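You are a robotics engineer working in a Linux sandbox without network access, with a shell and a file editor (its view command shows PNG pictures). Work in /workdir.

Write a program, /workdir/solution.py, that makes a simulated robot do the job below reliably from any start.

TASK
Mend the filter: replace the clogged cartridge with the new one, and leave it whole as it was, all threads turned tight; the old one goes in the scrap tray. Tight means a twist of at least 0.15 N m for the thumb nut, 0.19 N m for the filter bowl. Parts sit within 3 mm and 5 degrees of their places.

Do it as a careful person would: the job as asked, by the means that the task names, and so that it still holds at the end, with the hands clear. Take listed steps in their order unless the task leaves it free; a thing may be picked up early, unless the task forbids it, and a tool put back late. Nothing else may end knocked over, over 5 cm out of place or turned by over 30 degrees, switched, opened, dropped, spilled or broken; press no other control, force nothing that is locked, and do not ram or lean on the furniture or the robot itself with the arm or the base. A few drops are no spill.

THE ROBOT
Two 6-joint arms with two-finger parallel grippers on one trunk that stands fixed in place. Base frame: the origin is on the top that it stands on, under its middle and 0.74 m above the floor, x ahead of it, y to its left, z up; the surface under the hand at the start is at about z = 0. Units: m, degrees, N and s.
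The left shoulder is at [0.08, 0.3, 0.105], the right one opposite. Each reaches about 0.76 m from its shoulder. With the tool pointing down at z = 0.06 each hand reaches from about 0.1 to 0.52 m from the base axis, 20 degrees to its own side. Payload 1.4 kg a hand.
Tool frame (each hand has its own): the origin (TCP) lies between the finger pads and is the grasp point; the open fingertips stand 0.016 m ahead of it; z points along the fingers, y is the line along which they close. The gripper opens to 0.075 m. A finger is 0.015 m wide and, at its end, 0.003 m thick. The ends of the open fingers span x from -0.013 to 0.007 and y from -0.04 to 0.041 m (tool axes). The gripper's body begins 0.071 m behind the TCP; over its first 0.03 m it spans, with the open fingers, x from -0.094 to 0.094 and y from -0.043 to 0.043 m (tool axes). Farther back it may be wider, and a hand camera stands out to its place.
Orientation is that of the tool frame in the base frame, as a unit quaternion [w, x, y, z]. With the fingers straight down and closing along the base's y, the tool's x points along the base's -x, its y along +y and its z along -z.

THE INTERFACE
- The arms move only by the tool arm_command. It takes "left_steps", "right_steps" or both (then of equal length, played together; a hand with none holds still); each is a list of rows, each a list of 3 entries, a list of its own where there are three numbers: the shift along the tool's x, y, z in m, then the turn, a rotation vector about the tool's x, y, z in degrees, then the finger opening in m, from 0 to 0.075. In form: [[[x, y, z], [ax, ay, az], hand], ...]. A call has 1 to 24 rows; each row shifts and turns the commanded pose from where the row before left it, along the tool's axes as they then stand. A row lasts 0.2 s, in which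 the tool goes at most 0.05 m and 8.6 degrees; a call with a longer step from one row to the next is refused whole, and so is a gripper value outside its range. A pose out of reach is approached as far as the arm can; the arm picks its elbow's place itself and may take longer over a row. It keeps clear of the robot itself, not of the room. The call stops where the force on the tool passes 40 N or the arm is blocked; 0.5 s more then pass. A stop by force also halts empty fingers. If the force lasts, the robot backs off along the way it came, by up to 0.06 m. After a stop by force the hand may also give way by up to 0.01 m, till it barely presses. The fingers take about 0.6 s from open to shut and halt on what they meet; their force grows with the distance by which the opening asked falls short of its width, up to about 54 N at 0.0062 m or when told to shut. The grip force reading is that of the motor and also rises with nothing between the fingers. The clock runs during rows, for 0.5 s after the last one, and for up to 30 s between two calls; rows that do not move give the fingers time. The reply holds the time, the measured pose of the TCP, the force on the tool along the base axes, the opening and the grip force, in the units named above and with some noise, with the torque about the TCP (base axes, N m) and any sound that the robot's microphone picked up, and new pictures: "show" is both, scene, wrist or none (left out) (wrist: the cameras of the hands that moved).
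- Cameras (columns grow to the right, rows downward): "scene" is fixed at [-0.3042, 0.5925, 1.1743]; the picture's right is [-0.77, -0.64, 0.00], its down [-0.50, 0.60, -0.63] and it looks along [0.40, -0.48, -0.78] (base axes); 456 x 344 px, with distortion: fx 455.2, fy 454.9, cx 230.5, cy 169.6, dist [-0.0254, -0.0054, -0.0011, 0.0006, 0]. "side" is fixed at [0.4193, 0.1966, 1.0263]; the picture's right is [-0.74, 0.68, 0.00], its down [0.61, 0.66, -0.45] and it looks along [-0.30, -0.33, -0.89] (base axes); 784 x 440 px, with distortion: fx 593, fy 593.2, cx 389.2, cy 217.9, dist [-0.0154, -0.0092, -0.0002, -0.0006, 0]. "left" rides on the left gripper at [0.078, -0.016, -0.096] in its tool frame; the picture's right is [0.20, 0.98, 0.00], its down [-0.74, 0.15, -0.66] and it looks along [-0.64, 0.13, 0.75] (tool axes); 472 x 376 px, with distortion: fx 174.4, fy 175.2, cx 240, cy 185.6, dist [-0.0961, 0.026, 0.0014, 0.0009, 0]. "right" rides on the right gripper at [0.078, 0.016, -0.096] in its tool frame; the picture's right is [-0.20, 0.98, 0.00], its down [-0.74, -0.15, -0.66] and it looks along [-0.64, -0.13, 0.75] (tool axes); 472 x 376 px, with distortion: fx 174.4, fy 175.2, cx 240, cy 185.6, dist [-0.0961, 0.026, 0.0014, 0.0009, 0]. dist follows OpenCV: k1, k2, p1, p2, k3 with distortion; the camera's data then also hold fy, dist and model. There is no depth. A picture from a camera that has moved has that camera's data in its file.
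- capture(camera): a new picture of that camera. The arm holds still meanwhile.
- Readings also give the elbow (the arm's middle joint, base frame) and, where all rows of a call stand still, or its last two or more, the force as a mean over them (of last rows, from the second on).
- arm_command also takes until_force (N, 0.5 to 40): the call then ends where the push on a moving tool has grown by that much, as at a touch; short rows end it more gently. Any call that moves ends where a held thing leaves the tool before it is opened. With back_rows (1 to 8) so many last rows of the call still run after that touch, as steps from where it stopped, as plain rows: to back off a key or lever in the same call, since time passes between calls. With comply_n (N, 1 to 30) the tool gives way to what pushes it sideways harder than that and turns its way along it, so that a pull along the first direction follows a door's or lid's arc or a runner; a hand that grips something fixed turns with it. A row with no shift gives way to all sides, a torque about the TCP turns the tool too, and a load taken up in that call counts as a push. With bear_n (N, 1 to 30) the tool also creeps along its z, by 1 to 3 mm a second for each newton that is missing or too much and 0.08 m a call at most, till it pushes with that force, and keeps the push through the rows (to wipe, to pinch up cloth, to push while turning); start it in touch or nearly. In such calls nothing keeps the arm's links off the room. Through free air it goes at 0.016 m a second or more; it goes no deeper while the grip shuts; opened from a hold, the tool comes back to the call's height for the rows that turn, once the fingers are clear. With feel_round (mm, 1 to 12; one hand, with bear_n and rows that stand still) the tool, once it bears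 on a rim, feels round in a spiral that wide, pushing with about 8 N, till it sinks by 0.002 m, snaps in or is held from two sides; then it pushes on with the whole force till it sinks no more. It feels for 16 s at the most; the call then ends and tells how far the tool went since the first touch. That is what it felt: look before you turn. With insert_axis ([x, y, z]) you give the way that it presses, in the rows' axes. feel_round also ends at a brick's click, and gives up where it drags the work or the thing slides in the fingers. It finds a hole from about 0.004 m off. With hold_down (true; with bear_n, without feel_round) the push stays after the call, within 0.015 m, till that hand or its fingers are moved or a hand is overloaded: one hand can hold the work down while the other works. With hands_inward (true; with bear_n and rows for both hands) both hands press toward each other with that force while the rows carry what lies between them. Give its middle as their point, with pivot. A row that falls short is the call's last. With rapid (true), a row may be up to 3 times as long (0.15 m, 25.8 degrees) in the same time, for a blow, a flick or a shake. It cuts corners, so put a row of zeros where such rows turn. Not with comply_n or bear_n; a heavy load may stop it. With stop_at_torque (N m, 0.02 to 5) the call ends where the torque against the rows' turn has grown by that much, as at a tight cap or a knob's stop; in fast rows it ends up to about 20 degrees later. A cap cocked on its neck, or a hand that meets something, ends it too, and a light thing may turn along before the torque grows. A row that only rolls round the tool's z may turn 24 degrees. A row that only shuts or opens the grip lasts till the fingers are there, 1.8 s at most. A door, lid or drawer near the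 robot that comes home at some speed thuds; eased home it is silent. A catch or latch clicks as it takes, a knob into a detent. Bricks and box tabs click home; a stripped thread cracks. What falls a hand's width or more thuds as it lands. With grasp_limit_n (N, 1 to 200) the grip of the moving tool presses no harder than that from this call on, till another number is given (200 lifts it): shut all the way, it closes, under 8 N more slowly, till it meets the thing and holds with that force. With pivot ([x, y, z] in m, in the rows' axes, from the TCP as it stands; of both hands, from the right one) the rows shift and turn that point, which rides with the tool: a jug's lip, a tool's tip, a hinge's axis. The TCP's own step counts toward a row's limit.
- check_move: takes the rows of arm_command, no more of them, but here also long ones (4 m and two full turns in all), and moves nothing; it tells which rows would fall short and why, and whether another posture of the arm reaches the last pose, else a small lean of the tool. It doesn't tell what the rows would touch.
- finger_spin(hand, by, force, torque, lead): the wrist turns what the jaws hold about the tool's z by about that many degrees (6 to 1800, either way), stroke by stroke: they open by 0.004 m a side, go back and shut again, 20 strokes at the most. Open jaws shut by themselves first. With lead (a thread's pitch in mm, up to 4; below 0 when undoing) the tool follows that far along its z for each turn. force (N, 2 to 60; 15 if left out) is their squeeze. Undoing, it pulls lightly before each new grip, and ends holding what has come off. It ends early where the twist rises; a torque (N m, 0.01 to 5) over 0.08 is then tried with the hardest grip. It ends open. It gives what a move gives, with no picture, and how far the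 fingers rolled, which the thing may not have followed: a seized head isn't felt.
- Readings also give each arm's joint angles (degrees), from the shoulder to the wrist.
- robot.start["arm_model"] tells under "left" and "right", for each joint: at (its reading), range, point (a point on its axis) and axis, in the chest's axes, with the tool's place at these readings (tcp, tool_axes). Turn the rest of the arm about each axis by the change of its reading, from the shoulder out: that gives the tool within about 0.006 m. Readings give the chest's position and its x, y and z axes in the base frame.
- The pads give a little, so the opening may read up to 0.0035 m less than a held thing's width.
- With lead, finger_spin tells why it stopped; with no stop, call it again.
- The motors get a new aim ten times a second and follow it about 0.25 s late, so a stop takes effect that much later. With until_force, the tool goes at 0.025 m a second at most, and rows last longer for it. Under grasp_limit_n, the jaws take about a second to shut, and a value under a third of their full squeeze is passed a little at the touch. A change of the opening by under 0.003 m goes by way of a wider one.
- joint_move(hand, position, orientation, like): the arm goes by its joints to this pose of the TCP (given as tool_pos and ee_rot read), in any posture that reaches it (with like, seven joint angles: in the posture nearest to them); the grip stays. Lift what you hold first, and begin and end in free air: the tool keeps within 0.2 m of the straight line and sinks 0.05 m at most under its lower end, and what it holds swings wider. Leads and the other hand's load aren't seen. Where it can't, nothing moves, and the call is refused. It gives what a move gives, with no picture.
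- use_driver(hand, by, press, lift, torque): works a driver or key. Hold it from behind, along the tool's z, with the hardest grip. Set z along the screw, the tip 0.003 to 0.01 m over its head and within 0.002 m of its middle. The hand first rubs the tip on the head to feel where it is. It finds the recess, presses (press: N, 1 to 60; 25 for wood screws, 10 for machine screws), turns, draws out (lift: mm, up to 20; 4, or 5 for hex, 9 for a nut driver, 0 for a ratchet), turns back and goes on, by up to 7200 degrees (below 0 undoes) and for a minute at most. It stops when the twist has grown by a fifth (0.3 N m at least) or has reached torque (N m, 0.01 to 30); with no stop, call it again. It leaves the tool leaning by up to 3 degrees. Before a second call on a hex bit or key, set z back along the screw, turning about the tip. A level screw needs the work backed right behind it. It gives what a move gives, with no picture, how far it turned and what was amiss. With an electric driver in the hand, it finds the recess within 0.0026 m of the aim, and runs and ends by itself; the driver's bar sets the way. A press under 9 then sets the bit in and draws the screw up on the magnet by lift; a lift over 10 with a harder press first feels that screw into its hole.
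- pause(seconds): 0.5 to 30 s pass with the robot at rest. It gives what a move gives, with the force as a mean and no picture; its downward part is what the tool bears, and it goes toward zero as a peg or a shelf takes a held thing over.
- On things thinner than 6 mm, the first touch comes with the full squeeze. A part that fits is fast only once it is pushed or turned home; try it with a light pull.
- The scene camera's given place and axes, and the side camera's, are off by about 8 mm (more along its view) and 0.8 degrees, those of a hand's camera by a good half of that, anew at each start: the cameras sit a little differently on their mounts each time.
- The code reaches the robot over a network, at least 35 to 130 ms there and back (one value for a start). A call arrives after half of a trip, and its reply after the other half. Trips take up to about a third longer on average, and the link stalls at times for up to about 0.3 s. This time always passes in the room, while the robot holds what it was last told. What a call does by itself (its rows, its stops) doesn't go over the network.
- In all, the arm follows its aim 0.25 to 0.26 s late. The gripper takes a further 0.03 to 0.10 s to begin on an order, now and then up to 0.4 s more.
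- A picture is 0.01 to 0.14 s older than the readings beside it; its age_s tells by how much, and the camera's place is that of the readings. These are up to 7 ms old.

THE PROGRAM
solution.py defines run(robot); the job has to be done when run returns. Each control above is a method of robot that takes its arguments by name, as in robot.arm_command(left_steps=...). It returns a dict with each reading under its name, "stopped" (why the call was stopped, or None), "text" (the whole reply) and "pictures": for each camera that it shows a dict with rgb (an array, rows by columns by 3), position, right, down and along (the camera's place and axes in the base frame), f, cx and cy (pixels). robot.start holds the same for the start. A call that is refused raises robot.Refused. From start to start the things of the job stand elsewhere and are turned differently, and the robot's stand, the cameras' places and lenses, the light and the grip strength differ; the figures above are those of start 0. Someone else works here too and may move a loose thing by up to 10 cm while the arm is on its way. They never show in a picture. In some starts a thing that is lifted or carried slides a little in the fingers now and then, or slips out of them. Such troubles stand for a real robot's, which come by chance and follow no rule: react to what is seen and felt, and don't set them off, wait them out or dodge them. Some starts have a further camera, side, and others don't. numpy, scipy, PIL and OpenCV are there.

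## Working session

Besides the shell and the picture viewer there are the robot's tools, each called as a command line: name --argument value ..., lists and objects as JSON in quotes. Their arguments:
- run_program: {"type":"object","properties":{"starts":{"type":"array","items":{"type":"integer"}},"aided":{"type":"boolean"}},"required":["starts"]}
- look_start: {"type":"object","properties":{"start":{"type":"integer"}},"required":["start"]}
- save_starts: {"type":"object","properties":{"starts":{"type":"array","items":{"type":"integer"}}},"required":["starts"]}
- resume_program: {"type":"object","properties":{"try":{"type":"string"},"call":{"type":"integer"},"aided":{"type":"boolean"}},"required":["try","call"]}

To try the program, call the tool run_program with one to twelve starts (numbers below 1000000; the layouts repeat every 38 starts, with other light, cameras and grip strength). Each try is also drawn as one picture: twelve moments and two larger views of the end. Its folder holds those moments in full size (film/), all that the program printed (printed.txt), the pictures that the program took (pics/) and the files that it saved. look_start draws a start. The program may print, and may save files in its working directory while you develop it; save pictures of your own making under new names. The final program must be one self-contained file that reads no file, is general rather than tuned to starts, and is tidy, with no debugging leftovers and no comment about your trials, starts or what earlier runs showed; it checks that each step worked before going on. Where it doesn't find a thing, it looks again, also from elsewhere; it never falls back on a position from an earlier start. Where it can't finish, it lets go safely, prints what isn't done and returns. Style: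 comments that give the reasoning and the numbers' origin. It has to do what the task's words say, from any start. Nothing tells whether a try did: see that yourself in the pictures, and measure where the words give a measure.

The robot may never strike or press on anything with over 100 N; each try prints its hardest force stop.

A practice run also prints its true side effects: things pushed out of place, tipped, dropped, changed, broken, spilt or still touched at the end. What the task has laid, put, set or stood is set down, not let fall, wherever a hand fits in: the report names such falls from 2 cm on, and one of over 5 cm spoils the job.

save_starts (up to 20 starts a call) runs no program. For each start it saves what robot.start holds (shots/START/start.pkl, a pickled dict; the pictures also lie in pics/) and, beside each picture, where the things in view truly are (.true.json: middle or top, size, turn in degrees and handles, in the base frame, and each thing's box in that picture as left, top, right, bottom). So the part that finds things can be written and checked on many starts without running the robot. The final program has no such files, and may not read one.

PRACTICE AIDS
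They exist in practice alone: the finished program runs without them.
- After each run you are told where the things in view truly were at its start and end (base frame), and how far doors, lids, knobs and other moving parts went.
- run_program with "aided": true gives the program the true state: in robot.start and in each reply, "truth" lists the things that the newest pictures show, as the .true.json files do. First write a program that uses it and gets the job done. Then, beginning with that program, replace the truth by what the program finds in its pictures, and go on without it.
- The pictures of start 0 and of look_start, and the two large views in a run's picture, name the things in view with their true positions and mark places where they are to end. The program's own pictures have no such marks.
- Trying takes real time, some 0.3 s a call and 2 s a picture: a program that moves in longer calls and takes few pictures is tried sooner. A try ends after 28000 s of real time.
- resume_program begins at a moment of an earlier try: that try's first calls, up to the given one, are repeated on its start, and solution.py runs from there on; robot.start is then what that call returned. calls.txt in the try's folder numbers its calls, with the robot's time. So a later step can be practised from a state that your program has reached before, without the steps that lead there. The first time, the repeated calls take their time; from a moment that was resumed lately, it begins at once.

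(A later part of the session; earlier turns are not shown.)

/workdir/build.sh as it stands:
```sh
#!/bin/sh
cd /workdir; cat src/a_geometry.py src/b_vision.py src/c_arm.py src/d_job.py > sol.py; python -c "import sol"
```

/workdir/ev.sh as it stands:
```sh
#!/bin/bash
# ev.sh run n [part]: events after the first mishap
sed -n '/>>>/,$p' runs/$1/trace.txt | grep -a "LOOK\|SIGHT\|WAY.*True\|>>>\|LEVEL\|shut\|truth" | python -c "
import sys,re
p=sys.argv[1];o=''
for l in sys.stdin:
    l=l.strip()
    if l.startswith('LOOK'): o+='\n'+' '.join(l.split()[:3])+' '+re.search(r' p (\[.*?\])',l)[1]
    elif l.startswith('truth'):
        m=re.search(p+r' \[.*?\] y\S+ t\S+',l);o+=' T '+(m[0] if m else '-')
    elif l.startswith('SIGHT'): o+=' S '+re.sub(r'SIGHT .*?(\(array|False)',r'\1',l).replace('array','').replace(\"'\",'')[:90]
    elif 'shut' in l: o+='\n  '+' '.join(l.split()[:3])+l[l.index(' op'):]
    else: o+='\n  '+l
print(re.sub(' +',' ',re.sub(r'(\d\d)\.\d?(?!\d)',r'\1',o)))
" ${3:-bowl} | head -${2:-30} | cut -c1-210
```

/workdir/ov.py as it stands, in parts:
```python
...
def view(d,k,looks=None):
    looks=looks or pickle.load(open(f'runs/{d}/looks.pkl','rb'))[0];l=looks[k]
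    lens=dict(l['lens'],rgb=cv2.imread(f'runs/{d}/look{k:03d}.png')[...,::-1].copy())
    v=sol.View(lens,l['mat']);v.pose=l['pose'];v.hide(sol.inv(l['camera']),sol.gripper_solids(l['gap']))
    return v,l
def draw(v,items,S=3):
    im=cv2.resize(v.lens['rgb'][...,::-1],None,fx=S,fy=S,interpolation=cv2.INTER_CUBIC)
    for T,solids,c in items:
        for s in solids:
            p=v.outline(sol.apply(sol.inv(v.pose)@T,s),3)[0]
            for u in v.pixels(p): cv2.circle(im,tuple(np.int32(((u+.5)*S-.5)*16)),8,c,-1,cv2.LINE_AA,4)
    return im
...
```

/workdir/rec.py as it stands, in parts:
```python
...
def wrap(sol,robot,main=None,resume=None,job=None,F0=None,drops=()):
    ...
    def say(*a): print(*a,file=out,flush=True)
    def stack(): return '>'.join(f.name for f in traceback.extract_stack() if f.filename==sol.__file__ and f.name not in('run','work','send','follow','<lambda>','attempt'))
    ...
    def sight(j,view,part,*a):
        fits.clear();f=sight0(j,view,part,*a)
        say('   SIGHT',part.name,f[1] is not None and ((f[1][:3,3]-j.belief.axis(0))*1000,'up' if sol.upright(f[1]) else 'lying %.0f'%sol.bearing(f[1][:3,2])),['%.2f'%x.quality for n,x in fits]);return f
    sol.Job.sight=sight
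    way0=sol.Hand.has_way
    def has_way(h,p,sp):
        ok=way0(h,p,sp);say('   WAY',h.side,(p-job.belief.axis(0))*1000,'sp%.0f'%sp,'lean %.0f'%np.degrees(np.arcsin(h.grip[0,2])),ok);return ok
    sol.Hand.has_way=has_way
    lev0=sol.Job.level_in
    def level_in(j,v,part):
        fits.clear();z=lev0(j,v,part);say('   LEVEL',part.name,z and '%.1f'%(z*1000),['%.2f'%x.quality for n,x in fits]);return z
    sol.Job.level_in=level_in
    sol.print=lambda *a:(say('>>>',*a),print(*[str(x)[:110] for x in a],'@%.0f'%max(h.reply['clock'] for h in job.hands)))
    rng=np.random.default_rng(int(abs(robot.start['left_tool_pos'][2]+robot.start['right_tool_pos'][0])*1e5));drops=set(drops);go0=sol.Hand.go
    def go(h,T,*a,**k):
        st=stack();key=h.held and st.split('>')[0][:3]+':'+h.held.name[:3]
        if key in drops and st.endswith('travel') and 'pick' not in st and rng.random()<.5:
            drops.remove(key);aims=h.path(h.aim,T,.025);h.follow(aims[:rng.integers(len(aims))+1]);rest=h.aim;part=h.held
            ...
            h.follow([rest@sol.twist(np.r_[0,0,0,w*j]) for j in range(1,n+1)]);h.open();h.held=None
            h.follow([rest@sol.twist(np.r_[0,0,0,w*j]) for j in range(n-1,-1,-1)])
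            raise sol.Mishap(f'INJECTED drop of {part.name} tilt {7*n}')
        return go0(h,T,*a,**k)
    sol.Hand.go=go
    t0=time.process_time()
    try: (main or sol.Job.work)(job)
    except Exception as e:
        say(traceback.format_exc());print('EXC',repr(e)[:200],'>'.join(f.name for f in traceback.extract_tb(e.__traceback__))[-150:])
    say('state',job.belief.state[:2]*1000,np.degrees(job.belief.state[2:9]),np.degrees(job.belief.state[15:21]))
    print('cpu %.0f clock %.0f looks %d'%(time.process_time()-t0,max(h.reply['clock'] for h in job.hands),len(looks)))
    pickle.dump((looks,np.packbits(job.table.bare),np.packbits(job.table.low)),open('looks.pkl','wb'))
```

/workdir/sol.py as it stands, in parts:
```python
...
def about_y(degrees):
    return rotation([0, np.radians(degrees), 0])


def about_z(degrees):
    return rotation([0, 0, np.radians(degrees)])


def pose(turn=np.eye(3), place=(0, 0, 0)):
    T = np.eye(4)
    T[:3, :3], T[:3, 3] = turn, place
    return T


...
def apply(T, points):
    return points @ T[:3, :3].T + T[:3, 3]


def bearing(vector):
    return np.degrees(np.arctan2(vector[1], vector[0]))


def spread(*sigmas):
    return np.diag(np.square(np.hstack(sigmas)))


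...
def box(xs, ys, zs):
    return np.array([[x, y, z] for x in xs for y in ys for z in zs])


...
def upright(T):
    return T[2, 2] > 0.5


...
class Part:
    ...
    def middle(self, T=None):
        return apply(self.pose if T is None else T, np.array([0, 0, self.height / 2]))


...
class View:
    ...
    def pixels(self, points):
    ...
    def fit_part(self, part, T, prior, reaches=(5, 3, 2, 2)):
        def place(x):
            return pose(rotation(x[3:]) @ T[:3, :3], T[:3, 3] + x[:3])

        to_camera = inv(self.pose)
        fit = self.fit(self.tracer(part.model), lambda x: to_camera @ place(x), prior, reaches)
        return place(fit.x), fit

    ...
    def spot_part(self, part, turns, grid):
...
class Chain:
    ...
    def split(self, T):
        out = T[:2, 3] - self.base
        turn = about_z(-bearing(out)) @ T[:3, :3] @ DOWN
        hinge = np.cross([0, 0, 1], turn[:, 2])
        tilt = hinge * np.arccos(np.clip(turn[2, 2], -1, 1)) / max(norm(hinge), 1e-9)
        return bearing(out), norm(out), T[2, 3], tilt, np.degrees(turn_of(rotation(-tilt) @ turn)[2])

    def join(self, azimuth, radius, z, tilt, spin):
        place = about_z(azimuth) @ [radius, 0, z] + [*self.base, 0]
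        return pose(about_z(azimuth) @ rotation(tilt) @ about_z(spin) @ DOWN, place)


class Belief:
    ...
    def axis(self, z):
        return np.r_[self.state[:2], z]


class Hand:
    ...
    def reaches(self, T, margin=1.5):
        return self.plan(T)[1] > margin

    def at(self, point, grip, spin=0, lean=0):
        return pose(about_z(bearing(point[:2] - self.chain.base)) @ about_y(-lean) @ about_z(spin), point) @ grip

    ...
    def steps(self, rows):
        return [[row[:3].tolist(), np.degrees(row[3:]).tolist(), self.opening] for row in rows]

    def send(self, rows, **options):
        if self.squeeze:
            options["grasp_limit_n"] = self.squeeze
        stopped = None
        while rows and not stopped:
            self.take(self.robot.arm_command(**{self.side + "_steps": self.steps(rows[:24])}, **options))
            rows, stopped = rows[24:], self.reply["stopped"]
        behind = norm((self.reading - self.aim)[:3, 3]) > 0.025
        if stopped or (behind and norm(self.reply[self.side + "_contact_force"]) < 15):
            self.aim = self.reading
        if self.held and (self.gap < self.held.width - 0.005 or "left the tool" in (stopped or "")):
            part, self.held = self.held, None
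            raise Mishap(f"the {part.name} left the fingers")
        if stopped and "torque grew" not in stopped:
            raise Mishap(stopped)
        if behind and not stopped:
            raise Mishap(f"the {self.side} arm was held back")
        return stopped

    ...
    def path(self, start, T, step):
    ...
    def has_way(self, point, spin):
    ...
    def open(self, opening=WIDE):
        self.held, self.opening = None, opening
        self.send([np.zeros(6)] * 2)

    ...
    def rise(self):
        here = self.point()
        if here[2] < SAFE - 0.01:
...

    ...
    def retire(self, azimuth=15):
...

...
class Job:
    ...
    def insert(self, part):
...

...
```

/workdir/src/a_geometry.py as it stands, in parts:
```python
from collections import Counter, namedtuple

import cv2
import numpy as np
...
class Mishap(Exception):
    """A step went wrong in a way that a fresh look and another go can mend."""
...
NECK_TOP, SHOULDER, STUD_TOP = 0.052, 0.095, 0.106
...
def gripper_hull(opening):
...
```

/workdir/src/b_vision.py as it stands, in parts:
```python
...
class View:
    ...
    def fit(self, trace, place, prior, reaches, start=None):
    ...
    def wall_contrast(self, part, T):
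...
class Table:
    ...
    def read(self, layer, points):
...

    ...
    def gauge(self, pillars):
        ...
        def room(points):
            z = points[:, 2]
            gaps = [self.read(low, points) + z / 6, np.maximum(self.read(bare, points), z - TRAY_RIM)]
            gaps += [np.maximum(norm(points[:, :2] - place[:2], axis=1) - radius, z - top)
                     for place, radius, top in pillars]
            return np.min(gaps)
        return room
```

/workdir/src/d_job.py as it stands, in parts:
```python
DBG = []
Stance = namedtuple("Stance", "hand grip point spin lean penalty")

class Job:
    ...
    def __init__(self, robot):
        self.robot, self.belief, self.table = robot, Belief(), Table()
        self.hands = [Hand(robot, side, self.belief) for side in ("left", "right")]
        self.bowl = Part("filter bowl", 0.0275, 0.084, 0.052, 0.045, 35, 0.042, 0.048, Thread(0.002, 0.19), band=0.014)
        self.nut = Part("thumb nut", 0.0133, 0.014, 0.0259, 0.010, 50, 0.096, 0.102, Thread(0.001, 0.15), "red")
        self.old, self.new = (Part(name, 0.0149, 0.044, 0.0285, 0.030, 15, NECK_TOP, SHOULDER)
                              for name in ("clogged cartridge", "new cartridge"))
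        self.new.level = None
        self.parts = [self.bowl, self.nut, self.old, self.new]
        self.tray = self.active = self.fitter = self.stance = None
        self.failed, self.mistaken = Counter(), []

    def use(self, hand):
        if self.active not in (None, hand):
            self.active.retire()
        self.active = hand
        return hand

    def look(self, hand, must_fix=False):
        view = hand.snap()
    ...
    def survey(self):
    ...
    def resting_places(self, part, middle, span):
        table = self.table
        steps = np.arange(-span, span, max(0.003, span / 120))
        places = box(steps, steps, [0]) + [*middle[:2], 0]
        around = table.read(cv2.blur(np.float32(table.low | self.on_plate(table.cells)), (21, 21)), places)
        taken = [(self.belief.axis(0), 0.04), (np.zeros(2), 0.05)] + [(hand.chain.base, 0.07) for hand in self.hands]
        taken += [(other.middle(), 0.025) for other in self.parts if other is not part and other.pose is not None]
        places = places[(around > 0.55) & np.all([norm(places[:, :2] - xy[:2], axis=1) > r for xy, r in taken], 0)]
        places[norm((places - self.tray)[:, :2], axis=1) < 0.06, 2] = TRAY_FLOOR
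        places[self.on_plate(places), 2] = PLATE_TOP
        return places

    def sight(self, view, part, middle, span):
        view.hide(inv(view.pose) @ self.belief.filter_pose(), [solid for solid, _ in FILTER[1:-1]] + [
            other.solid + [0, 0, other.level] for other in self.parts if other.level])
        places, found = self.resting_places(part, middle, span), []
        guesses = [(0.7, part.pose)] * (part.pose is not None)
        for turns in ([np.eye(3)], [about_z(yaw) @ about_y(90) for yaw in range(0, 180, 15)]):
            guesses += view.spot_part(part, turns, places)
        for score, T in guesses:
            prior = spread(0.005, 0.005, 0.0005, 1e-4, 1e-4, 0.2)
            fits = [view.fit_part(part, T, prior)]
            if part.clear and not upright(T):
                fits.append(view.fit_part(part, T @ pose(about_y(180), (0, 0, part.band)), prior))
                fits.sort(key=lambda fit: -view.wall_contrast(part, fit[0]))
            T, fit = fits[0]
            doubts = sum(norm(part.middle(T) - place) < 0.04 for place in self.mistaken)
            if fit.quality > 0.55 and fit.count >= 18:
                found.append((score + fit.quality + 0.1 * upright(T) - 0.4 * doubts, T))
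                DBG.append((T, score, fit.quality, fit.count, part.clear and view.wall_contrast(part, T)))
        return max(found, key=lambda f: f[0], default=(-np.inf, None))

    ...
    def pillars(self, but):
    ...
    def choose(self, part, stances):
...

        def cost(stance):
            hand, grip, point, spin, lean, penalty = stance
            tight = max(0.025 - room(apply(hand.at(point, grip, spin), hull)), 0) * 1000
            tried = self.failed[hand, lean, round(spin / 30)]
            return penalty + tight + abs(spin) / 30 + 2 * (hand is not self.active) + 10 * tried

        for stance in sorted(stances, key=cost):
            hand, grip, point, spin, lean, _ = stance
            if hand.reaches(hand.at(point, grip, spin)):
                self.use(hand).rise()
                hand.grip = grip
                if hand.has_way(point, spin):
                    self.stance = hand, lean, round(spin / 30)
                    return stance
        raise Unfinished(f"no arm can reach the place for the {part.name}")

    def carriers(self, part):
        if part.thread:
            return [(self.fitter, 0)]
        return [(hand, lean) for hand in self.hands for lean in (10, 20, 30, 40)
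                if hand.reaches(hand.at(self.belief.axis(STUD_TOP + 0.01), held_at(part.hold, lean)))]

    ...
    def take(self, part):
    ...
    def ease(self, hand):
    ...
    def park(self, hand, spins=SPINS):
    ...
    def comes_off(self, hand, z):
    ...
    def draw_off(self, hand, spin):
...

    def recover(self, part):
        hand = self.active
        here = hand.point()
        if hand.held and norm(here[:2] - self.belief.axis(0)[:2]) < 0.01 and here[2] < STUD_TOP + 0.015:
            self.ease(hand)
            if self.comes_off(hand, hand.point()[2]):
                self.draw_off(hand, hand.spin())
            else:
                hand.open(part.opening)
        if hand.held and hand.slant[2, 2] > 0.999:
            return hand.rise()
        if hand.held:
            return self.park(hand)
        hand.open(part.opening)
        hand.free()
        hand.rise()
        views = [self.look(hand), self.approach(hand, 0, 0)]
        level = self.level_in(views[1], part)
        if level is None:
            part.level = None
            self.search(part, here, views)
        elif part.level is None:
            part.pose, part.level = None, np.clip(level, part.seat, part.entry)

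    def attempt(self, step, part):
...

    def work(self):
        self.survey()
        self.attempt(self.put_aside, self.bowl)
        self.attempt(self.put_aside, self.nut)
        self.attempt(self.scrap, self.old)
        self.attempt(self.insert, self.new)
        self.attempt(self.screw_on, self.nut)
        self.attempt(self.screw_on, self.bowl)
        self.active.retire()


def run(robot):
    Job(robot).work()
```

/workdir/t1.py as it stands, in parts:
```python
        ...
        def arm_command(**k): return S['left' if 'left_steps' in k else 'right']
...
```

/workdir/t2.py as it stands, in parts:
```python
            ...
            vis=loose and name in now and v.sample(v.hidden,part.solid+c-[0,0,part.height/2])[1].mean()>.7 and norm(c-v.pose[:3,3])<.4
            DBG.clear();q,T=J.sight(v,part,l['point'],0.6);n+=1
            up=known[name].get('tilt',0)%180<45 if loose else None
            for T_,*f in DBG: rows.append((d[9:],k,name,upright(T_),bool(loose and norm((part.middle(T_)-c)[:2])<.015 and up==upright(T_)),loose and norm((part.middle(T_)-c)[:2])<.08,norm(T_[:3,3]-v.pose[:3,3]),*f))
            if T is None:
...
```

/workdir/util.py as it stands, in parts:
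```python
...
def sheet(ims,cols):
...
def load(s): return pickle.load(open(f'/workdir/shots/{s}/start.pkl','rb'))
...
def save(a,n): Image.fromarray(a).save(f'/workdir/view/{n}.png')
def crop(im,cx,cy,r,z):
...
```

View /workdir/view/ov.png

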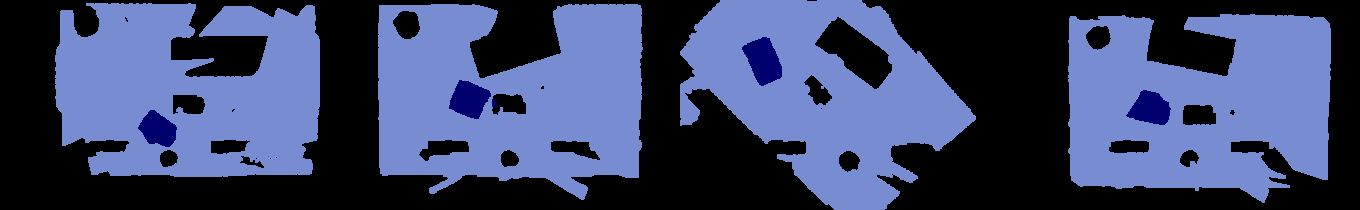

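```bash
cd /workdir && cat util.py ov.py q7.py map.py; ls runs | tail -30; python - <<'E'
import json
print(json.dumps(json.load(open('shots/0/pics/000_scene.true.json')))[:2500])
E
ls shots/0 shots/0/pics
```

```text
import pickle,json,numpy as np,cv2
from PIL import Image
def sheet(ims,cols):
    h=max(i.shape[0] for i in ims); w=max(i.shape[1] for i in ims)
    rows=(len(ims)+cols-1)//cols
    S=np.zeros((rows*h,cols*w,3),np.uint8)
    for k,i in enumerate(ims): S[k//cols*h:k//cols*h+i.shape[0],k%cols*w:k%cols*w+i.shape[1]]=i
    return S
def load(s): return pickle.load(open(f'/workdir/shots/{s}/start.pkl','rb'))
def truth(s,c=None):
    T={}
    for cc in ([c] if c else ['left','right','scene','side']):
        try:
            for t in json.load(open(f'/workdir/shots/{s}/pics/000_{cc}.true.json'))['things']: T[t['name']]=t
        except FileNotFoundError: pass
    return T
def save(a,n): Image.fromarray(a).save(f'/workdir/view/{n}.png')
def crop(im,cx,cy,r,z):
    p=cv2.copyMakeBorder(im,r,r,r,r,cv2.BORDER_CONSTANT)
    cx=int(np.clip(cx,0,im.shape[1]-1));cy=int(np.clip(cy,0,im.shape[0]-1))
    return cv2.resize(p[cy:cy+2*r,cx:cx+2*r],None,fx=z,fy=z,interpolation=cv2.INTER_CUBIC)
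def project(c,P):
    P=np.asarray(P,float)-c['position']
    x=P@c['right'];y=P@c['down'];z=P@c['along']
    z=np.where(z<1e-4,1e-4,z);x=x/z;y=y/z
    k1,k2,p1,p2,k3=c['dist'];r2=x*x+y*y;k=1+r2*(k1+r2*(k2+r2*k3))
    return np.stack([c['f']*(x*k+2*p1*x*y+p2*(r2+2*x*x))+c['cx'],c['fy']*(y*k+p1*(r2+2*y*y)+2*p2*x*y)+c['cy']],-1)
def rect(c,ctr,z,half,res):
    g=np.arange(-half,half,res)+res/2
    X,Y=np.meshgrid(-g,-g,indexing='ij')
    uv=project(c,np.stack([X+ctr[0],Y+ctr[1],X*0+z],-1)).astype(np.float32)
    return cv2.remap(c['rgb'],uv[...,0],uv[...,1],cv2.INTER_CUBIC)
import pickle,numpy as np,sys,cv2
sys.path.insert(0,'.');import sol
def view(d,k,looks=None):
    looks=looks or pickle.load(open(f'runs/{d}/looks.pkl','rb'))[0];l=looks[k]
    lens=dict(l['lens'],rgb=cv2.imread(f'runs/{d}/look{k:03d}.png')[...,::-1].copy())
    v=sol.View(lens,l['mat']);v.pose=l['pose'];v.hide(sol.inv(l['camera']),sol.gripper_solids(l['gap']))
    return v,l
def draw(v,items,S=3):
    im=cv2.resize(v.lens['rgb'][...,::-1],None,fx=S,fy=S,interpolation=cv2.INTER_CUBIC)
    for T,solids,c in items:
        for s in solids:
            p=v.outline(sol.apply(sol.inv(v.pose)@T,s),3)[0]
            for u in v.pixels(p): cv2.circle(im,tuple(np.int32(((u+.5)*S-.5)*16)),8,c,-1,cv2.LINE_AA,4)
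    return im
if __name__=='__main__':
    d=sys.argv[1];ims=[];job=None
    for k in sys.argv[2:]:
        v,l=view(d,int(k));F=sol.Belief().filter_pose(l['state'])
        it=[(F,[s for s,c in sol.FILTER if c],(0,255,0))]
        if l['held']:
            r,h={'bowl':(.0275,.012),'thumb nut':(.0133,.014)}.get(l['held'],(.0149,.044))
            it.append((l['tool']@sol.inv(l['grip']),[sol.cylinder(r,0,h)],(0,255,255)))
        ims.append(draw(v,it)[150:950,250:1150])
    while len(ims)%2 and len(ims)>1: ims.append(0*ims[0])
    cv2.imwrite('view/ov.png',np.vstack([np.hstack(ims[i:i+2]) for i in range(0,len(ims),2)]))
import sys,pickle,numpy as np,cv2
sys.path.insert(0,'.');import sol,ov,util
from sol import *
N={'b':'filter bowl','n':'thumb nut','c':'cartridge','o':'clogged cartridge'}
ims=[]
for a in sys.argv[1:]:
    d,k,n=a.split(':');v,l=ov.view(d,int(k))
    t=[t for t in l['truth'] if t['name']==N[n]][0]
    c=np.array(t['centre'])-l['F0']+[*l['state'][:2],0]
    u=v.pixels(apply(inv(v.pose),c));r=int((0.07 if n=='b' else .035)*175/norm(c-v.pose[:3,3]))+10
    im=util.crop(v.lens['rgb'],u[0],u[1],r,1);im=cv2.resize(im,(300,300),interpolation=cv2.INTER_CUBIC)
    ims.append(np.uint8(np.clip(im*1.5,0,255)))
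util.save(util.sheet(ims,5),'ov')
import sys,pickle,numpy as np,cv2,re
sys.path.insert(0,'.');import sol,util
T=sol.Table();ims=[]
for d in sys.argv[1:]:
    looks,bare,low=pickle.load(open(f'runs/{d}/looks.pkl','rb'));f=lambda a:np.unpackbits(a)[:T.low.size].reshape(T.low.shape)
    im=np.uint8(f(bare)[...,None]*[120,140,100]+f(low)[...,None]*[0,0,110]);im=cv2.resize(im,None,fx=2,fy=2,interpolation=0)
    px=lambda p:(int((p[1]+.85)/.005*2),int((p[0]+.25)/.005*2));ax=looks[0]['state'][:2];last={}
    for l in open(f'runs/{d}/trace.txt'):
        m=re.match(r'[\d.]+ (\w) (\S+) n\d+ p \[(.*?)\].* F \[(.*?)\]',l)
        if m:
            p=np.array(m[3].split(),float)[:2]/1000+ax
            if m[1] in last: cv2.line(im,px(last[m[1]]),px(p),(255,255,0) if m[1]=='l' else (0,255,0))
            last[m[1]]=p
    ims.append(np.ascontiguousarray(im[::-1,::-1][:, 60:-60]))
util.save(util.sheet(ims,2),'ov')
015_start0
015_start4
016_start0
017_start0
018_start0
019_start0
020_start0
021_start0
022_start1
022_start10
022_start2
022_start21
022_start3
022_start36
022_start4
022_start5
022_start6
022_start7
022_start8
022_start9
023_start5
024_start9
025_start2
025_start21
025_start5
025_start7
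026_start0
026_start11
026_start12
026_start3
{"time_s": 0.0, "things": [{"name": "cartridge", "centre": [0.235, -0.317, 0.022], "size": [0.03, 0.03, 0.044], "yaw": 94.0, "tilt": 0, "foot_top_z": [0.0, 0.044], "box": [268, 136, 278, 151]}, {"name": "thumb nut", "centre": [0.27, -0.1, 0.103], "size": [0.027, 0.027, 0.014], "yaw": -90.0, "tilt": 0, "foot_top_z": [0.096, 0.11], "box": [220, 156, 229, 165]}, {"name": "filter bowl", "centre": [0.27, -0.1, 0.084], "size": [0.055, 0.055, 0.084], "yaw": -90.0, "tilt": 0, "foot_top_z": [0.042, 0.126], "box": [215, 151, 233, 180]}, {"name": "clogged cartridge", "centre": [0.27, -0.1, 0.074], "size": [0.03, 0.03, 0.044], "yaw": -90.0, "tilt": 0, "foot_top_z": [0.052, 0.096], "box": [219, 162, 229, 175]}, {"name": "scrap", "top": [0.159, 0.061, 0.004], "size": [0.154, 0.114], "yaw": -125.0}, {"name": "leaflet", "centre": [0.499, -0.218, 0.133], "size": [0.42, 0.193, 0.265], "yaw": -90.0, "tilt": 0, "foot_top_z": [0.0, 0.265], "box": [130, 51, 254, 176]}, {"name": "dust mask", "centre": [0.65, 0.4, 0.032], "size": [0.122, 0.116, 0.063], "yaw": -70.0, "tilt": 0, "foot_top_z": [0.0, 0.063], "box": [-3, 195, 44, 234]}, {"name": "scrap tray", "centre": [0.159, 0.061, 0.018], "size": [0.16, 0.12, 0.035], "yaw": -125.0, "tilt": 0, "foot_top_z": [0.0, 0.035], "box": [187, 205, 248, 255]}]}
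shots/0:
pics
start.pkl

shots/0/pics:
000_left.json
000_left.png
000_left.true.json
000_right.json
000_right.png
000_right.true.json
000_scene.json
000_scene.png
000_scene.true.json
000_side.json
000_side.png
000_side.true.json
```

View /workdir/start0/pics/000_side.png

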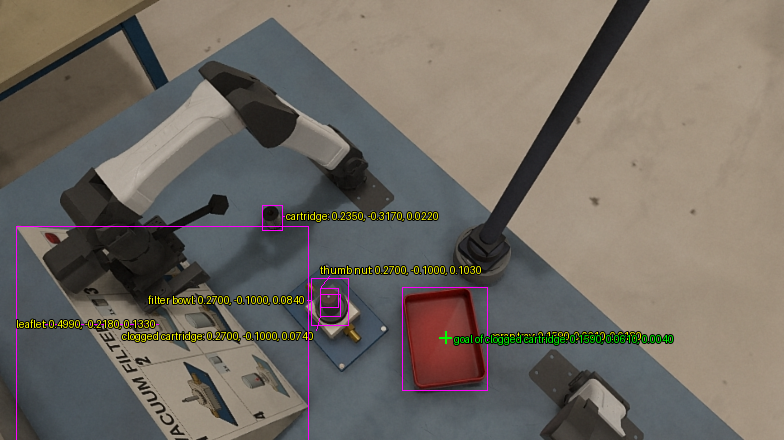

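```bash
cd /workdir && python - <<'E'
import pickle,numpy as np
np.set_printoptions(suppress=True,precision=2,linewidth=200)
rows=pickle.load(open('bench.pkl','rb'))
A=np.array([r[3:] for r in rows],float)
for up in (1,0):
  for name,m in (('correct',A[:,1]==1),('near',(A[:,1]==0)&(A[:,2]==1)),('false',A[:,2]==0)):
    m=m&(A[:,0]==up)
    if m.sum(): 
        print('up' if up else 'lying',name,m.sum())
        for j,c in enumerate(['dist','score','qual','count','wall']): print('   ',c,np.percentile(A[m,3+j],[0,10,50,90,100]))
E
```

```text
up near 9
    dist [0.27 0.28 0.34 0.41 0.41]
    score [0.55 0.64 0.77 0.95 1.  ]
    qual [0.59 0.59 0.74 0.86 0.95]
    count [19.  19.  20.  33.2 34. ]
    wall [ 1.58  1.92  5.29 12.75 20.59]
up false 9
    dist [0.38 0.43 0.56 0.77 0.79]
    score [0.46 0.51 0.58 0.76 0.83]
    qual [0.56 0.57 0.6  0.75 0.79]
    count [18. 18. 19. 25. 29.]
    wall [ 1.22  2.05  3.02  7.1  20.31]
lying correct 46
    dist [0.11 0.17 0.27 0.36 0.46]
    score [0.69 0.76 0.94 1.   1.  ]
    qual [0.66 0.86 1.   1.   1.  ]
    count [18. 24. 30. 44. 79.]
    wall [ 4.98  7.41 11.47 17.1  23.17]
lying near 5
    dist [0.24 0.24 0.29 0.31 0.31]
    score [0.58 0.61 0.78 0.81 0.81]
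    qual [0.56 0.59 0.7  0.77 0.77]
    count [22.  24.  34.  39.8 43. ]
    wall [1.8  1.89 3.28 5.48 5.99]
lying false 27
    dist [0.19 0.28 0.47 0.56 0.61]
    score [0.58 0.58 0.67 0.76 1.  ]
    qual [0.55 0.58 0.66 0.86 0.92]
    count [18.  18.6 23.  31.4 47. ]
    wall [ 1.43  1.79  3.28 23.19 38.4 ]
```

```bash
cd /workdir && python - <<'E'
import re
p='src/d_job.py';s=open(p).read()
s=s.replace("""        places = places[(around > 0.55) & np.all([norm(places[:, :2] - xy[:2], axis=1) > r for xy, r in taken], 0)]
""","""        near = np.any([norm(places[:, :2] - hand.chain.base, axis=1) < 0.5 for hand in self.hands], 0)
        vacant = np.all([norm(places[:, :2] - xy[:2], axis=1) > radius for xy, radius in taken], 0)
        places = places[(around > 0.55) & near & vacant]
""")
s=s.replace("""            if fit.quality > 0.55 and fit.count >= 18:
""","""            if part.clear:
                score -= max(6 - view.wall_contrast(part, T), 0) / 10
            if fit.quality > 0.55 and fit.count >= 18:
""")
open(p,'w').write(s)
E
./build.sh; (OUT=b2.pkl MAP=m2 timeout 550 python t2.py '025_*' 3 fithcacl > b.txt 2>&1 &) ; timeout 550 python t2.py '026_*' 1 fi; sleep 20; cat b.txt
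```

```text
start12 4 filter bowl turn vis q1.42 up [-37 210  41] d 0.26
start12 6 filter bowl turn vis q1.42 lying [-16 190  27] d 0.30
start12 11 filter bowl turn vis q1.45 lying [-90 205  27] d 0.24
start12 13 filter bowl missed, d 0.18
filter bowl {'none': 34, 'ok': 38, 'FALSE': 9, 'turn': 5, 'miss': 1}
filter bowl err [2.01 2.92 5.69]
filter bowl lying -score err [-1.91 -1.74 -1.28]
s per sight 0.9043578115002863
```

```bash
cd /workdir && python q7.py 026_start12:4:b 026_start12:6:b 026_start12:11:b 026_start12:13:b 026_start12:5:b; ./ev.sh 026_start12 24; sleep 100; cat b.txt
```

```text
 >>> Another go: INJECTED drop of filter bowl tilt 35
LOOK 4 fixed [-60 142 170] T bowl [-25 206 -15] y-81 t91
 >>> Another go: the left arm was held back.
LOOK 5 fixed [ 1. -9.1 197] T bowl [-25 206 -15] y-81 t91
LOOK 6 fixed [ 0.2 -0.1 139] T bowl [-25 206 -15] y-81 t91
 LEVEL filter bowl None ['0.41', '0.44'] S (([ 187, -202, 28 ]), lying -123) [0.50, 0.57, 0.24, 0.35, 0.45, 0.87] S (([241 , -57, 28 ]), lying -112) [0.46, 0.75, 0.33, 0.30, 0.28, 0.12]
 WAY right [224 -99 7. ] sp31 lean 40 True
LOOK 7 fixed [ 231 -105 143 ] T bowl [-25 206 -15] y-81 t91 S False []
LOOK 8 fixed [ 231 -105 144 ] T bowl [-25 206 -15] y-81 t91 S False []
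LOOK 9 fixed [-132 22 188] T bowl [-25 206 -15] y-81 t91 S (([-64, 197, 28 ]), lying 14) [0.10, 0.32, 0.00, 0.01, 0.67, 0.97]
LOOK 10 NOFIX [-143 -358 190] T bowl [-25 206 -15] y-81 t91 S (([-58, 211, 28 ]), lying -25) [0.49, 0.73, 0.83, 0.06, 0.35, 0.55, 0.73]
 WAY left [-17 192 7. ] sp-38 lean 0 True
LOOK 11 fixed [-18 195 140] T bowl [-25 206 -15] y-81 t91 S (([-64, 204, 28 ]), lying 5) [0.47, 0.96, 0.91, 0.61, 0.43, 0.42, 0.20, 0.69, 0.11]
 WAY left [-20 208 7. ] sp-12 lean 0 True
LOOK 12 fixed [-19 207 140] T bowl [-25 206 -15] y-81 t91 S (([-65, 205, 28 ]), lying 4) [0.68, 0.97, 0.91, 0.64, 0.40, 0.24, 0.06, 0.39, 0.24]
LOOK 13 fixed [-22 207 57] T bowl [-25 206 -15] y-81 t91 S False [0.40, 0.34, 0.83, 0.09, 0.10]
LOOK 14 fixed [-20 208 138] T bowl [-25 206 -15] y-81 t91 S (([-65, 204, 28 ]), lying 4) [0.20, 0.63, 0.91, 0.91, 0.37, 0.05]
LOOK 15 fixed [-133 21 189] T bowl [-25 206 -15] y-81 t91 S (([ -56, -139, 28 ]), lying -157) [0.42, 1.00, 1.00, 0.65, 0.82]
LOOK 16 NOFIX [-143 -357 190] T bowl [-25 206 -15] y-81 t91 S (([-60, 205, 28 ]), lying -22) [0.38, 0.45, 0.82, 0.06, 0.34, 0.64, 0.20]
LOOK 17 fixed [-91 137 189] T bowl [-25 206 -15] y-81 t91 S (([-64, 204 , 28 ]), lying 4) [1.00, 1.00]
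LOOK 18 NOFIX [-105 -463 190] T bowl [-25 206 -15] y-81 t91 S (([ 183, -113 , 28 ]), lying -35) [0.54, 0.57, 0.63, 0.44, 0.50, 0.51, 0.45]
LOOK 19 fixed [-239 -39 190] T bowl [-25 206 -15] y-81 t91 S (([-335, -109 , 28 ]), lying -91) [0.56, 0.91, 0.55, 0.58, 0.38, 0.72]
LOOK 20 NOFIX [-241 -300 191] T bowl [-25 206 -15] y-81 t91 S False [0.00, 0.04, 0.53, 0.00, 0.50, 0.21, 0.31]
start5 18 filter bowl FALSE vis q1.11 lying [-165  119   27] d 0.33
filter bowl {'FALSE': 11, 'ok': 12, 'none': 12}
thumb nut {'none': 22, 'ok': 11, 'FALSE': 2}
cartridge {'none': 21, 'ok': 13, 'FALSE': 1}
clogged cartridge {'none': 25, 'ok': 8, 'FALSE': 2}
cartridge err [1.28 2.62 2.94]
cartridge up -score err [-1.9  -1.78 -1.73]
filter bowl err [1.49 3.14 3.55]
filter bowl up -score err [-1.93 -1.75 -1.66]
thumb nut err [1.47 2.28 4.  ]
thumb nut up -score err [-2.06 -1.99 -1.95]
clogged cartridge err [1.92 3.59 3.75]
clogged cartridge up -score err [-1.97 -1.72 -1.63]
s per sight 0.7559879796845572
```

View /workdir/view/ov.png

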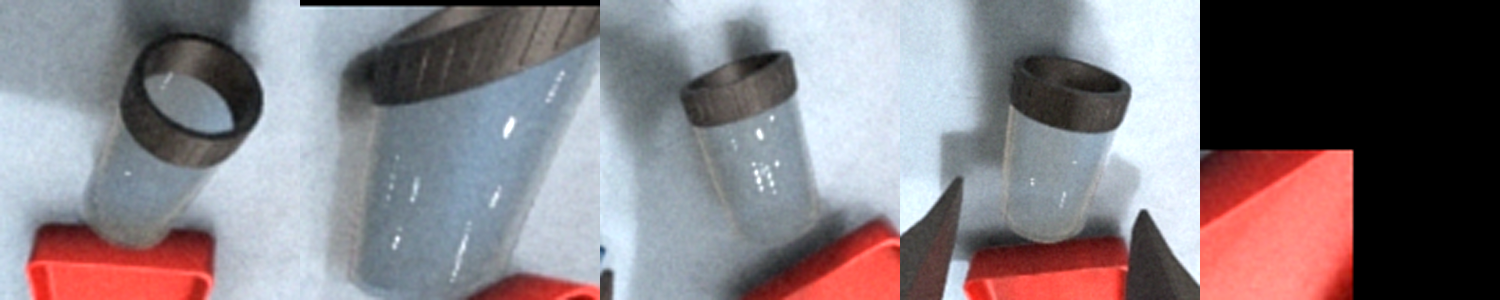

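```bash
cd /workdir && cat > q10.py <<'E'
import sys,pickle,numpy as np,cv2
sys.path.insert(0,'.');import sol,ov,util,rec
from sol import *
np.set_printoptions(suppress=True,precision=2,linewidth=200)
class R: start=util.load(0)
J=Job(R);N={'b':('filter bowl',J.bowl),'n':('thumb nut',J.nut),'c':('cartridge',J.new),'o':('clogged cartridge',J.old)}
ims=[]
for a in sys.argv[1:]:
    d,k,n=a.split(':');v,l=ov.view(d,int(k));name,part=N[n]
    t=[t for t in l['truth'] if t['name']==name][0]
    c=np.array(t['centre'])-l['F0']+[*l['state'][:2],0]
    st=np.arange(-.07,.07,.003);places=box(st,st,[0])+[*c[:2],0];items=[]
    print(a,'true',c*1000,t['yaw'],t['tilt'])
    for turns in ([np.eye(3)], [about_z(yaw) @ about_y(90) for yaw in range(0, 180, 15)]):
        for score,T in v.spot_part(part,turns,places)[:3]:
            prior = spread(0.005, 0.005, 0.0005, 1e-4, 1e-4, 0.2)
            for G in [T]+[T @ pose(about_y(180), (0, 0, part.band))]*(part.clear and not upright(T)):
                F,f=v.fit_part(part,G,prior)
                print('  ',upright(F),'%.2f'%score,np.int32(part.middle(F)*1000),'%.0f'%bearing(F[:3,2]),'q%.2f/%d'%(f.quality,f.count),part.clear and '%.1f'%v.wall_contrast(part,F))
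                if f.quality>.5: items.append((F,[s for s,c in part.model],[(0,255,0),(255,0,0),(0,0,255),(0,255,255),(255,255,0)][len(items)%5]))
    u=v.pixels(apply(inv(v.pose),c))*3;r=3*int((0.08 if n=='b' else .035)*175/norm(c-v.pose[:3,3]))+30
    ims.append(cv2.resize(util.crop(ov.draw(v,items),u[0],u[1],r,1),(400,400),interpolation=cv2.INTER_AREA)[...,::-1])
util.save(util.sheet(ims,4),'ov')
E
python q10.py 026_start12:4:b 026_start12:11:b 026_start12:13:b 025_start5:18:b
```

```text
026_start12:4:b true [303.92 367.85  27.  ] -81.0 91
   True 0.85 [291 372  41] -84 q0.55/33 6.0
   True 0.50 [368 380  41] -126 q0.13/23 4.6
   False 0.94 [307 370  27] 5 q0.97/41 15.3
   False 0.94 [238 364  27] -175 q1.00/36 2.8
   False 0.81 [238 366  27] -177 q1.00/36 3.1
   False 0.81 [307 366  27] -2 q0.54/40 7.1
   False 0.67 [284 388  27] 85 q0.39/39 3.2
   False 0.67 [270 317  27] -103 q0.16/41 3.9
026_start12:11:b true [304.73 369.62  27.  ] -81.0 91
   True 0.50 [288 371  42] 0 q0.00/0 4.8
   False 1.00 [308 379  27] 25 q0.22/34 4.3
   False 1.00 [239 366  27] -175 q1.00/33 3.6
   False 0.81 [238 366  27] -176 q0.97/33 4.1
   False 0.81 [306 371  27] 4 q1.00/33 11.5
   False 0.73 [292 385  27] 88 q0.29/33 3.1
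   False 0.73 [287 317  27] -94 q0.26/31 3.3
026_start12:13:b true [304.83 369.61  27.  ] -81.0 91
   True 0.56 [347 378  41] -98 q0.12/29 4.5
   True 0.52 [291 365  42] -42 q0.39/29 4.4
   False 1.00 [306 371  27] 4 q0.89/49 8.0
   False 1.00 [238 366  27] -175 q0.97/48 3.2
   False 0.83 [299 380  27] 70 q0.26/46 4.0
   False 0.83 [282 312  27] -99 q0.09/47 3.4
   False 0.62 [362 399  27] 34 q0.18/38 3.7
   False 0.62 [303 353  27] -145 q0.07/37 3.5
025_start5:18:b true [ 274.07 -195.47   42.  ] -100.0 0
   True 1.00 [ 274 -194   41] -179 q1.00/17 21.9
   False 0.56 [ 288 -189   27] 7 q0.84/19 3.5
   False 0.56 [ 223 -205   27] -164 q0.26/17 3.9
   False 0.56 [ 231 -169   27] 138 q0.38/19 4.7
   False 0.56 [ 280 -212   27] -44 q0.47/19 3.8
   False 0.50 [ 255 -163   27] 50 q0.30/21 4.1
   False 0.50 [ 214 -214   27] -122 q0.37/20 3.8
```

View /workdir/view/ov.png

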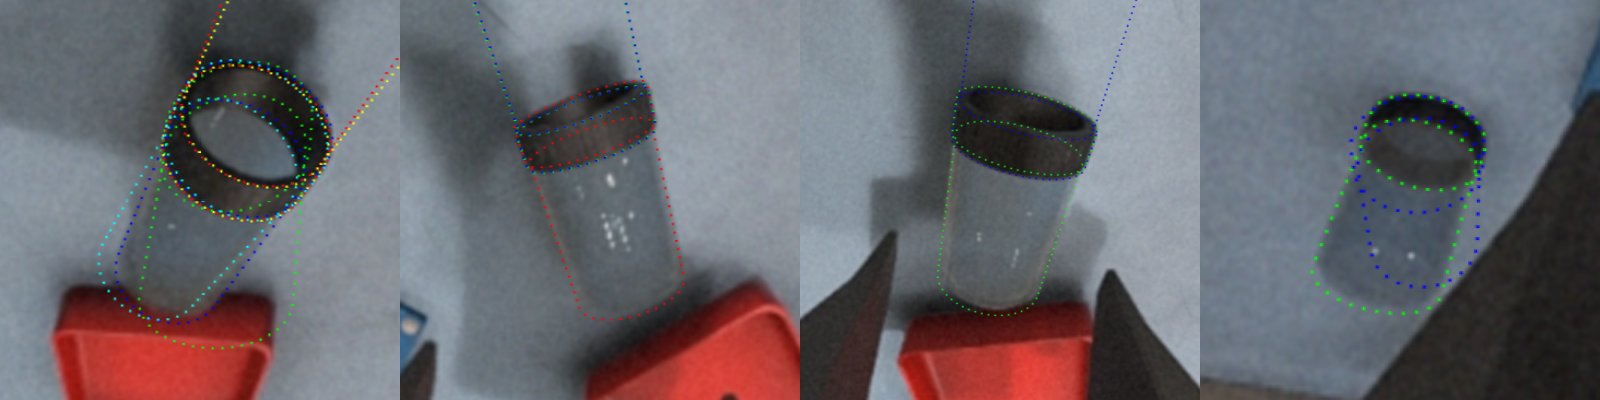

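```bash
cd /workdir && python - <<'E'
p='src/d_job.py';s=open(p).read()
a=s.index("        for score, T in guesses:\n            prior = spread(0.005");b=s.index("        return max(found, key=lambda f: f[0], default")
s=s[:a]+"""        prior = spread(0.005, 0.005, 0.0005, 1e-4, 1e-4, 0.2)
        for score, T in guesses:
            for _ in range(3 if part.clear and not upright(T) else 1):
                T, fit = view.fit_part(part, T, prior)
                faint = max(1 - view.wall_contrast(part, T) / 7, 0) if part.clear else 0
                doubts = sum(norm(part.middle(T) - place) < 0.04 for place in self.mistaken)
                if fit.quality > 0.55 and fit.count >= 15:
                    found.append((score + fit.quality + 0.1 * upright(T) - faint - 0.4 * doubts, T))
                    DBG.append((T, score, fit.quality, fit.count, part.clear and view.wall_contrast(part, T)))
                T = T @ pose(about_y(180), (0, 0, part.band))
"""+s[b:]
open(p,'w').write(s)
E
./build.sh; (OUT=b2.pkl MAP=m2 timeout 570 python t2.py '025_*' 3 fithcacl > b.txt 2>&1 &) ; timeout 550 python t2.py '026_*' 1 fi; sleep 60; cat b.txt
```

```text
filter bowl {'none': 20, 'FALSE': 21, 'ok': 43, 'turn': 3}
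filter bowl err [1.94 2.99 9.23]
filter bowl lying -score err [-1.89 -1.72 -1.28]
s per sight 1.1535242453388783
filter bowl {'FALSE': 17, 'ok': 13, 'none': 5}
thumb nut {'none': 21, 'ok': 12, 'FALSE': 2}
cartridge {'none': 21, 'ok': 13, 'FALSE': 1}
clogged cartridge {'none': 25, 'ok': 8, 'FALSE': 2}
cartridge err [1.28 2.62 2.94]
cartridge up -score err [-1.9  -1.78 -1.73]
filter bowl err [1.4  3.06 3.55]
filter bowl up -score err [-1.88 -1.75 -1.45]
thumb nut err [1.52 2.51 4.  ]
thumb nut up -score err [-2.05 -1.96 -1.44]
clogged cartridge err [1.92 3.59 3.75]
clogged cartridge up -score err [-1.97 -1.72 -1.63]
s per sight 0.8206309420721871
```

```bash
cd /workdir && python - <<'E'
p='src/b_vision.py';s=open(p).read()
s=s.replace("            return np.min(gaps)\n","            return np.min(gaps[0]), np.min(gaps)\n")
open(p,'w').write(s)
p='src/d_job.py';s=open(p).read()
s=s.replace("DBG = []\n","")
s=s.replace("                    DBG.append((T, score, fit.quality, fit.count, part.clear and view.wall_contrast(part, T)))\n","")
s=s.replace("        return max(found, key=lambda f: f[0], default=(-np.inf, None))","        return max([(1.2, None)] + found, key=lambda f: f[0])")
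a=s.index("        def cost(stance):");b=s.index("    def carriers(self, part):")
s=s[:a]+"""        def cost(stance):
            hand, grip, point, spin, lean, penalty = stance
            to_tall, to_any = room(apply(hand.at(point, grip, spin), hull))
            if to_tall < -0.01:
                return np.inf
            tight, tried = max(0.025 - to_any, 0) * 1000, self.failed[hand, lean, round(spin / 30)]
            return penalty + tight + abs(spin) / 30 + 2 * (hand is not self.active) + 10 * tried

        for price, stance in sorted(zip(map(cost, stances), stances), key=lambda pair: pair[0]):
            hand, grip, point, spin, lean, _ = stance
            if price < np.inf and hand.reaches(hand.at(point, grip, spin)):
                self.use(hand).rise()
                hand.grip = grip
                if hand.has_way(point, spin):
                    self.stance = hand, lean, round(spin / 30)
                    return stance
        raise Mishap(f"no arm can get at the place for the {part.name}")

"""+s[b:]
a=s.index("    def work(self):")
s=s[:a]+'''    def work(self):
        self.survey()
        while self.steps:
            _, step, part = self.steps[0]
            self.attempt(step, part)
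            del self.steps[0]
        self.active.retire()

    def give_up(self):
        hand = self.active
        if hand is None:
            return
        with suppress(Mishap, Unfinished):
            if hand.held:
                self.disengage(hand)
            if hand.held:
                self.park(hand)
        with suppress(Mishap):
            if not hand.held:
                hand.retire()


def run(robot):
    job = Job(robot)
    try:
        job.work()
    except (Mishap, Unfinished) as trouble:
        job.give_up()
        print(f"Stopped: {trouble}. Not done: {'; '.join(step[0] for step in job.steps) or 'clearing the hands'}.")
    else:
        print("The filter is mended.")
'''
s=s.replace("""        self.failed, self.mistaken = Counter(), []

    def use(""","""        self.failed, self.mistaken = Counter(), []
        self.steps = [("take off the bowl", self.put_aside, self.bowl),
                      ("take off the thumb nut", self.put_aside, self.nut),
                      ("put the clogged cartridge in the scrap tray", self.scrap, self.old),
                      ("fit the new cartridge", self.insert, self.new),
                      ("screw on the thumb nut", self.screw_on, self.nut),
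                      ("screw on the bowl", self.screw_on, self.bowl)]

    def use(""")
s=s.replace("""    def recover(self, part):
        hand = self.active
        here = hand.point()
        if hand.held and norm(here[:2] - self.belief.axis(0)[:2]) < 0.01 and here[2] < STUD_TOP + 0.015:
            self.ease(hand)
            if self.comes_off(hand, hand.point()[2]):
                self.draw_off(hand, hand.spin())
            else:
                hand.open(part.opening)
""","""    def disengage(self, hand):
        here = hand.point()
        if norm(here[:2] - self.belief.axis(0)[:2]) < 0.01 and here[2] < STUD_TOP + 0.015:
            self.ease(hand)
            if self.comes_off(hand, hand.point()[2]):
                self.draw_off(hand, hand.spin())
            else:
                hand.open(hand.held.opening)

    def recover(self, part):
        hand = self.active
        here = hand.point()
        if hand.held:
            self.disengage(hand)
""")
open(p,'w').write(s)
p='src/a_geometry.py';s=open(p).read()
s=s.replace("from collections import Counter, namedtuple\n","from collections import Counter, namedtuple\nfrom contextlib import suppress\n")
open(p,'w').write(s)
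p='src/c_arm.py';s=open(p).read()
s=s.replace("""            self.take(self.robot.arm_command(**{self.side + "_steps": self.steps(rows[:24])}, **options))
            rows, stopped = rows[24:], self.reply["stopped"]
""","""            try:
                self.take(self.robot.arm_command(**{self.side + "_steps": self.steps(rows[:24])}, **options))
                rows, stopped = rows[24:], self.reply["stopped"]
            except self.robot.Refused as refusal:
                stopped = str(refusal)
""")
open(p,'w').write(s)
p='rec.py';s=open(p).read()
s=s.replace("    lev0=sol.Job.level_in\n","""    ch0=sol.Job.choose
    def choose(j,part,stances):
        st=ch0(j,part,stances);r=j.table.gauge(j.pillars(part))(sol.apply(st.hand.at(st.point,st.grip,st.spin),sol.gripper_hull(part.opening)))
        say('   CHOSE',stack(),part.name,st.hand.side,'room',np.array(r)*1000);return st
    sol.Job.choose=choose
    lev0=sol.Job.level_in
""")
s=s.replace("""'>'.join(f.name for f in traceback.extract_tb(e.__traceback__))[-150:])
""","""'>'.join(f.name for f in traceback.extract_tb(e.__traceback__))[-150:])
        try: job.give_up()
        except Exception as e: say(traceback.format_exc());print('EXC2',repr(e)[:200])
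""")
open(p,'w').write(s)
p='t2.py';s=open(p).read()
s=s.replace("DBG.clear();","").replace("for T_,*f in DBG:","for T_,*f in []:")
open(p,'w').write(s)
E
./build.sh; cp wrap_solution.py solution.py; grep -n "self.active" sol.py | head -30
```

```text
786:        self.tray = self.active = self.fitter = self.stance = None
796:        if self.active not in (None, hand):
797:            self.active.retire()
798:        self.active = hand
923:            return penalty + tight + abs(spin) / 30 + 2 * (hand is not self.active) + 10 * tried
991:                self.search(part, self.active.point(), [self.look(self.active)])
1009:        if self.active and self.active.held is part:
1010:            return self.active
1233:        hand = self.active
1270:        self.active.retire()
1273:        hand = self.active
```

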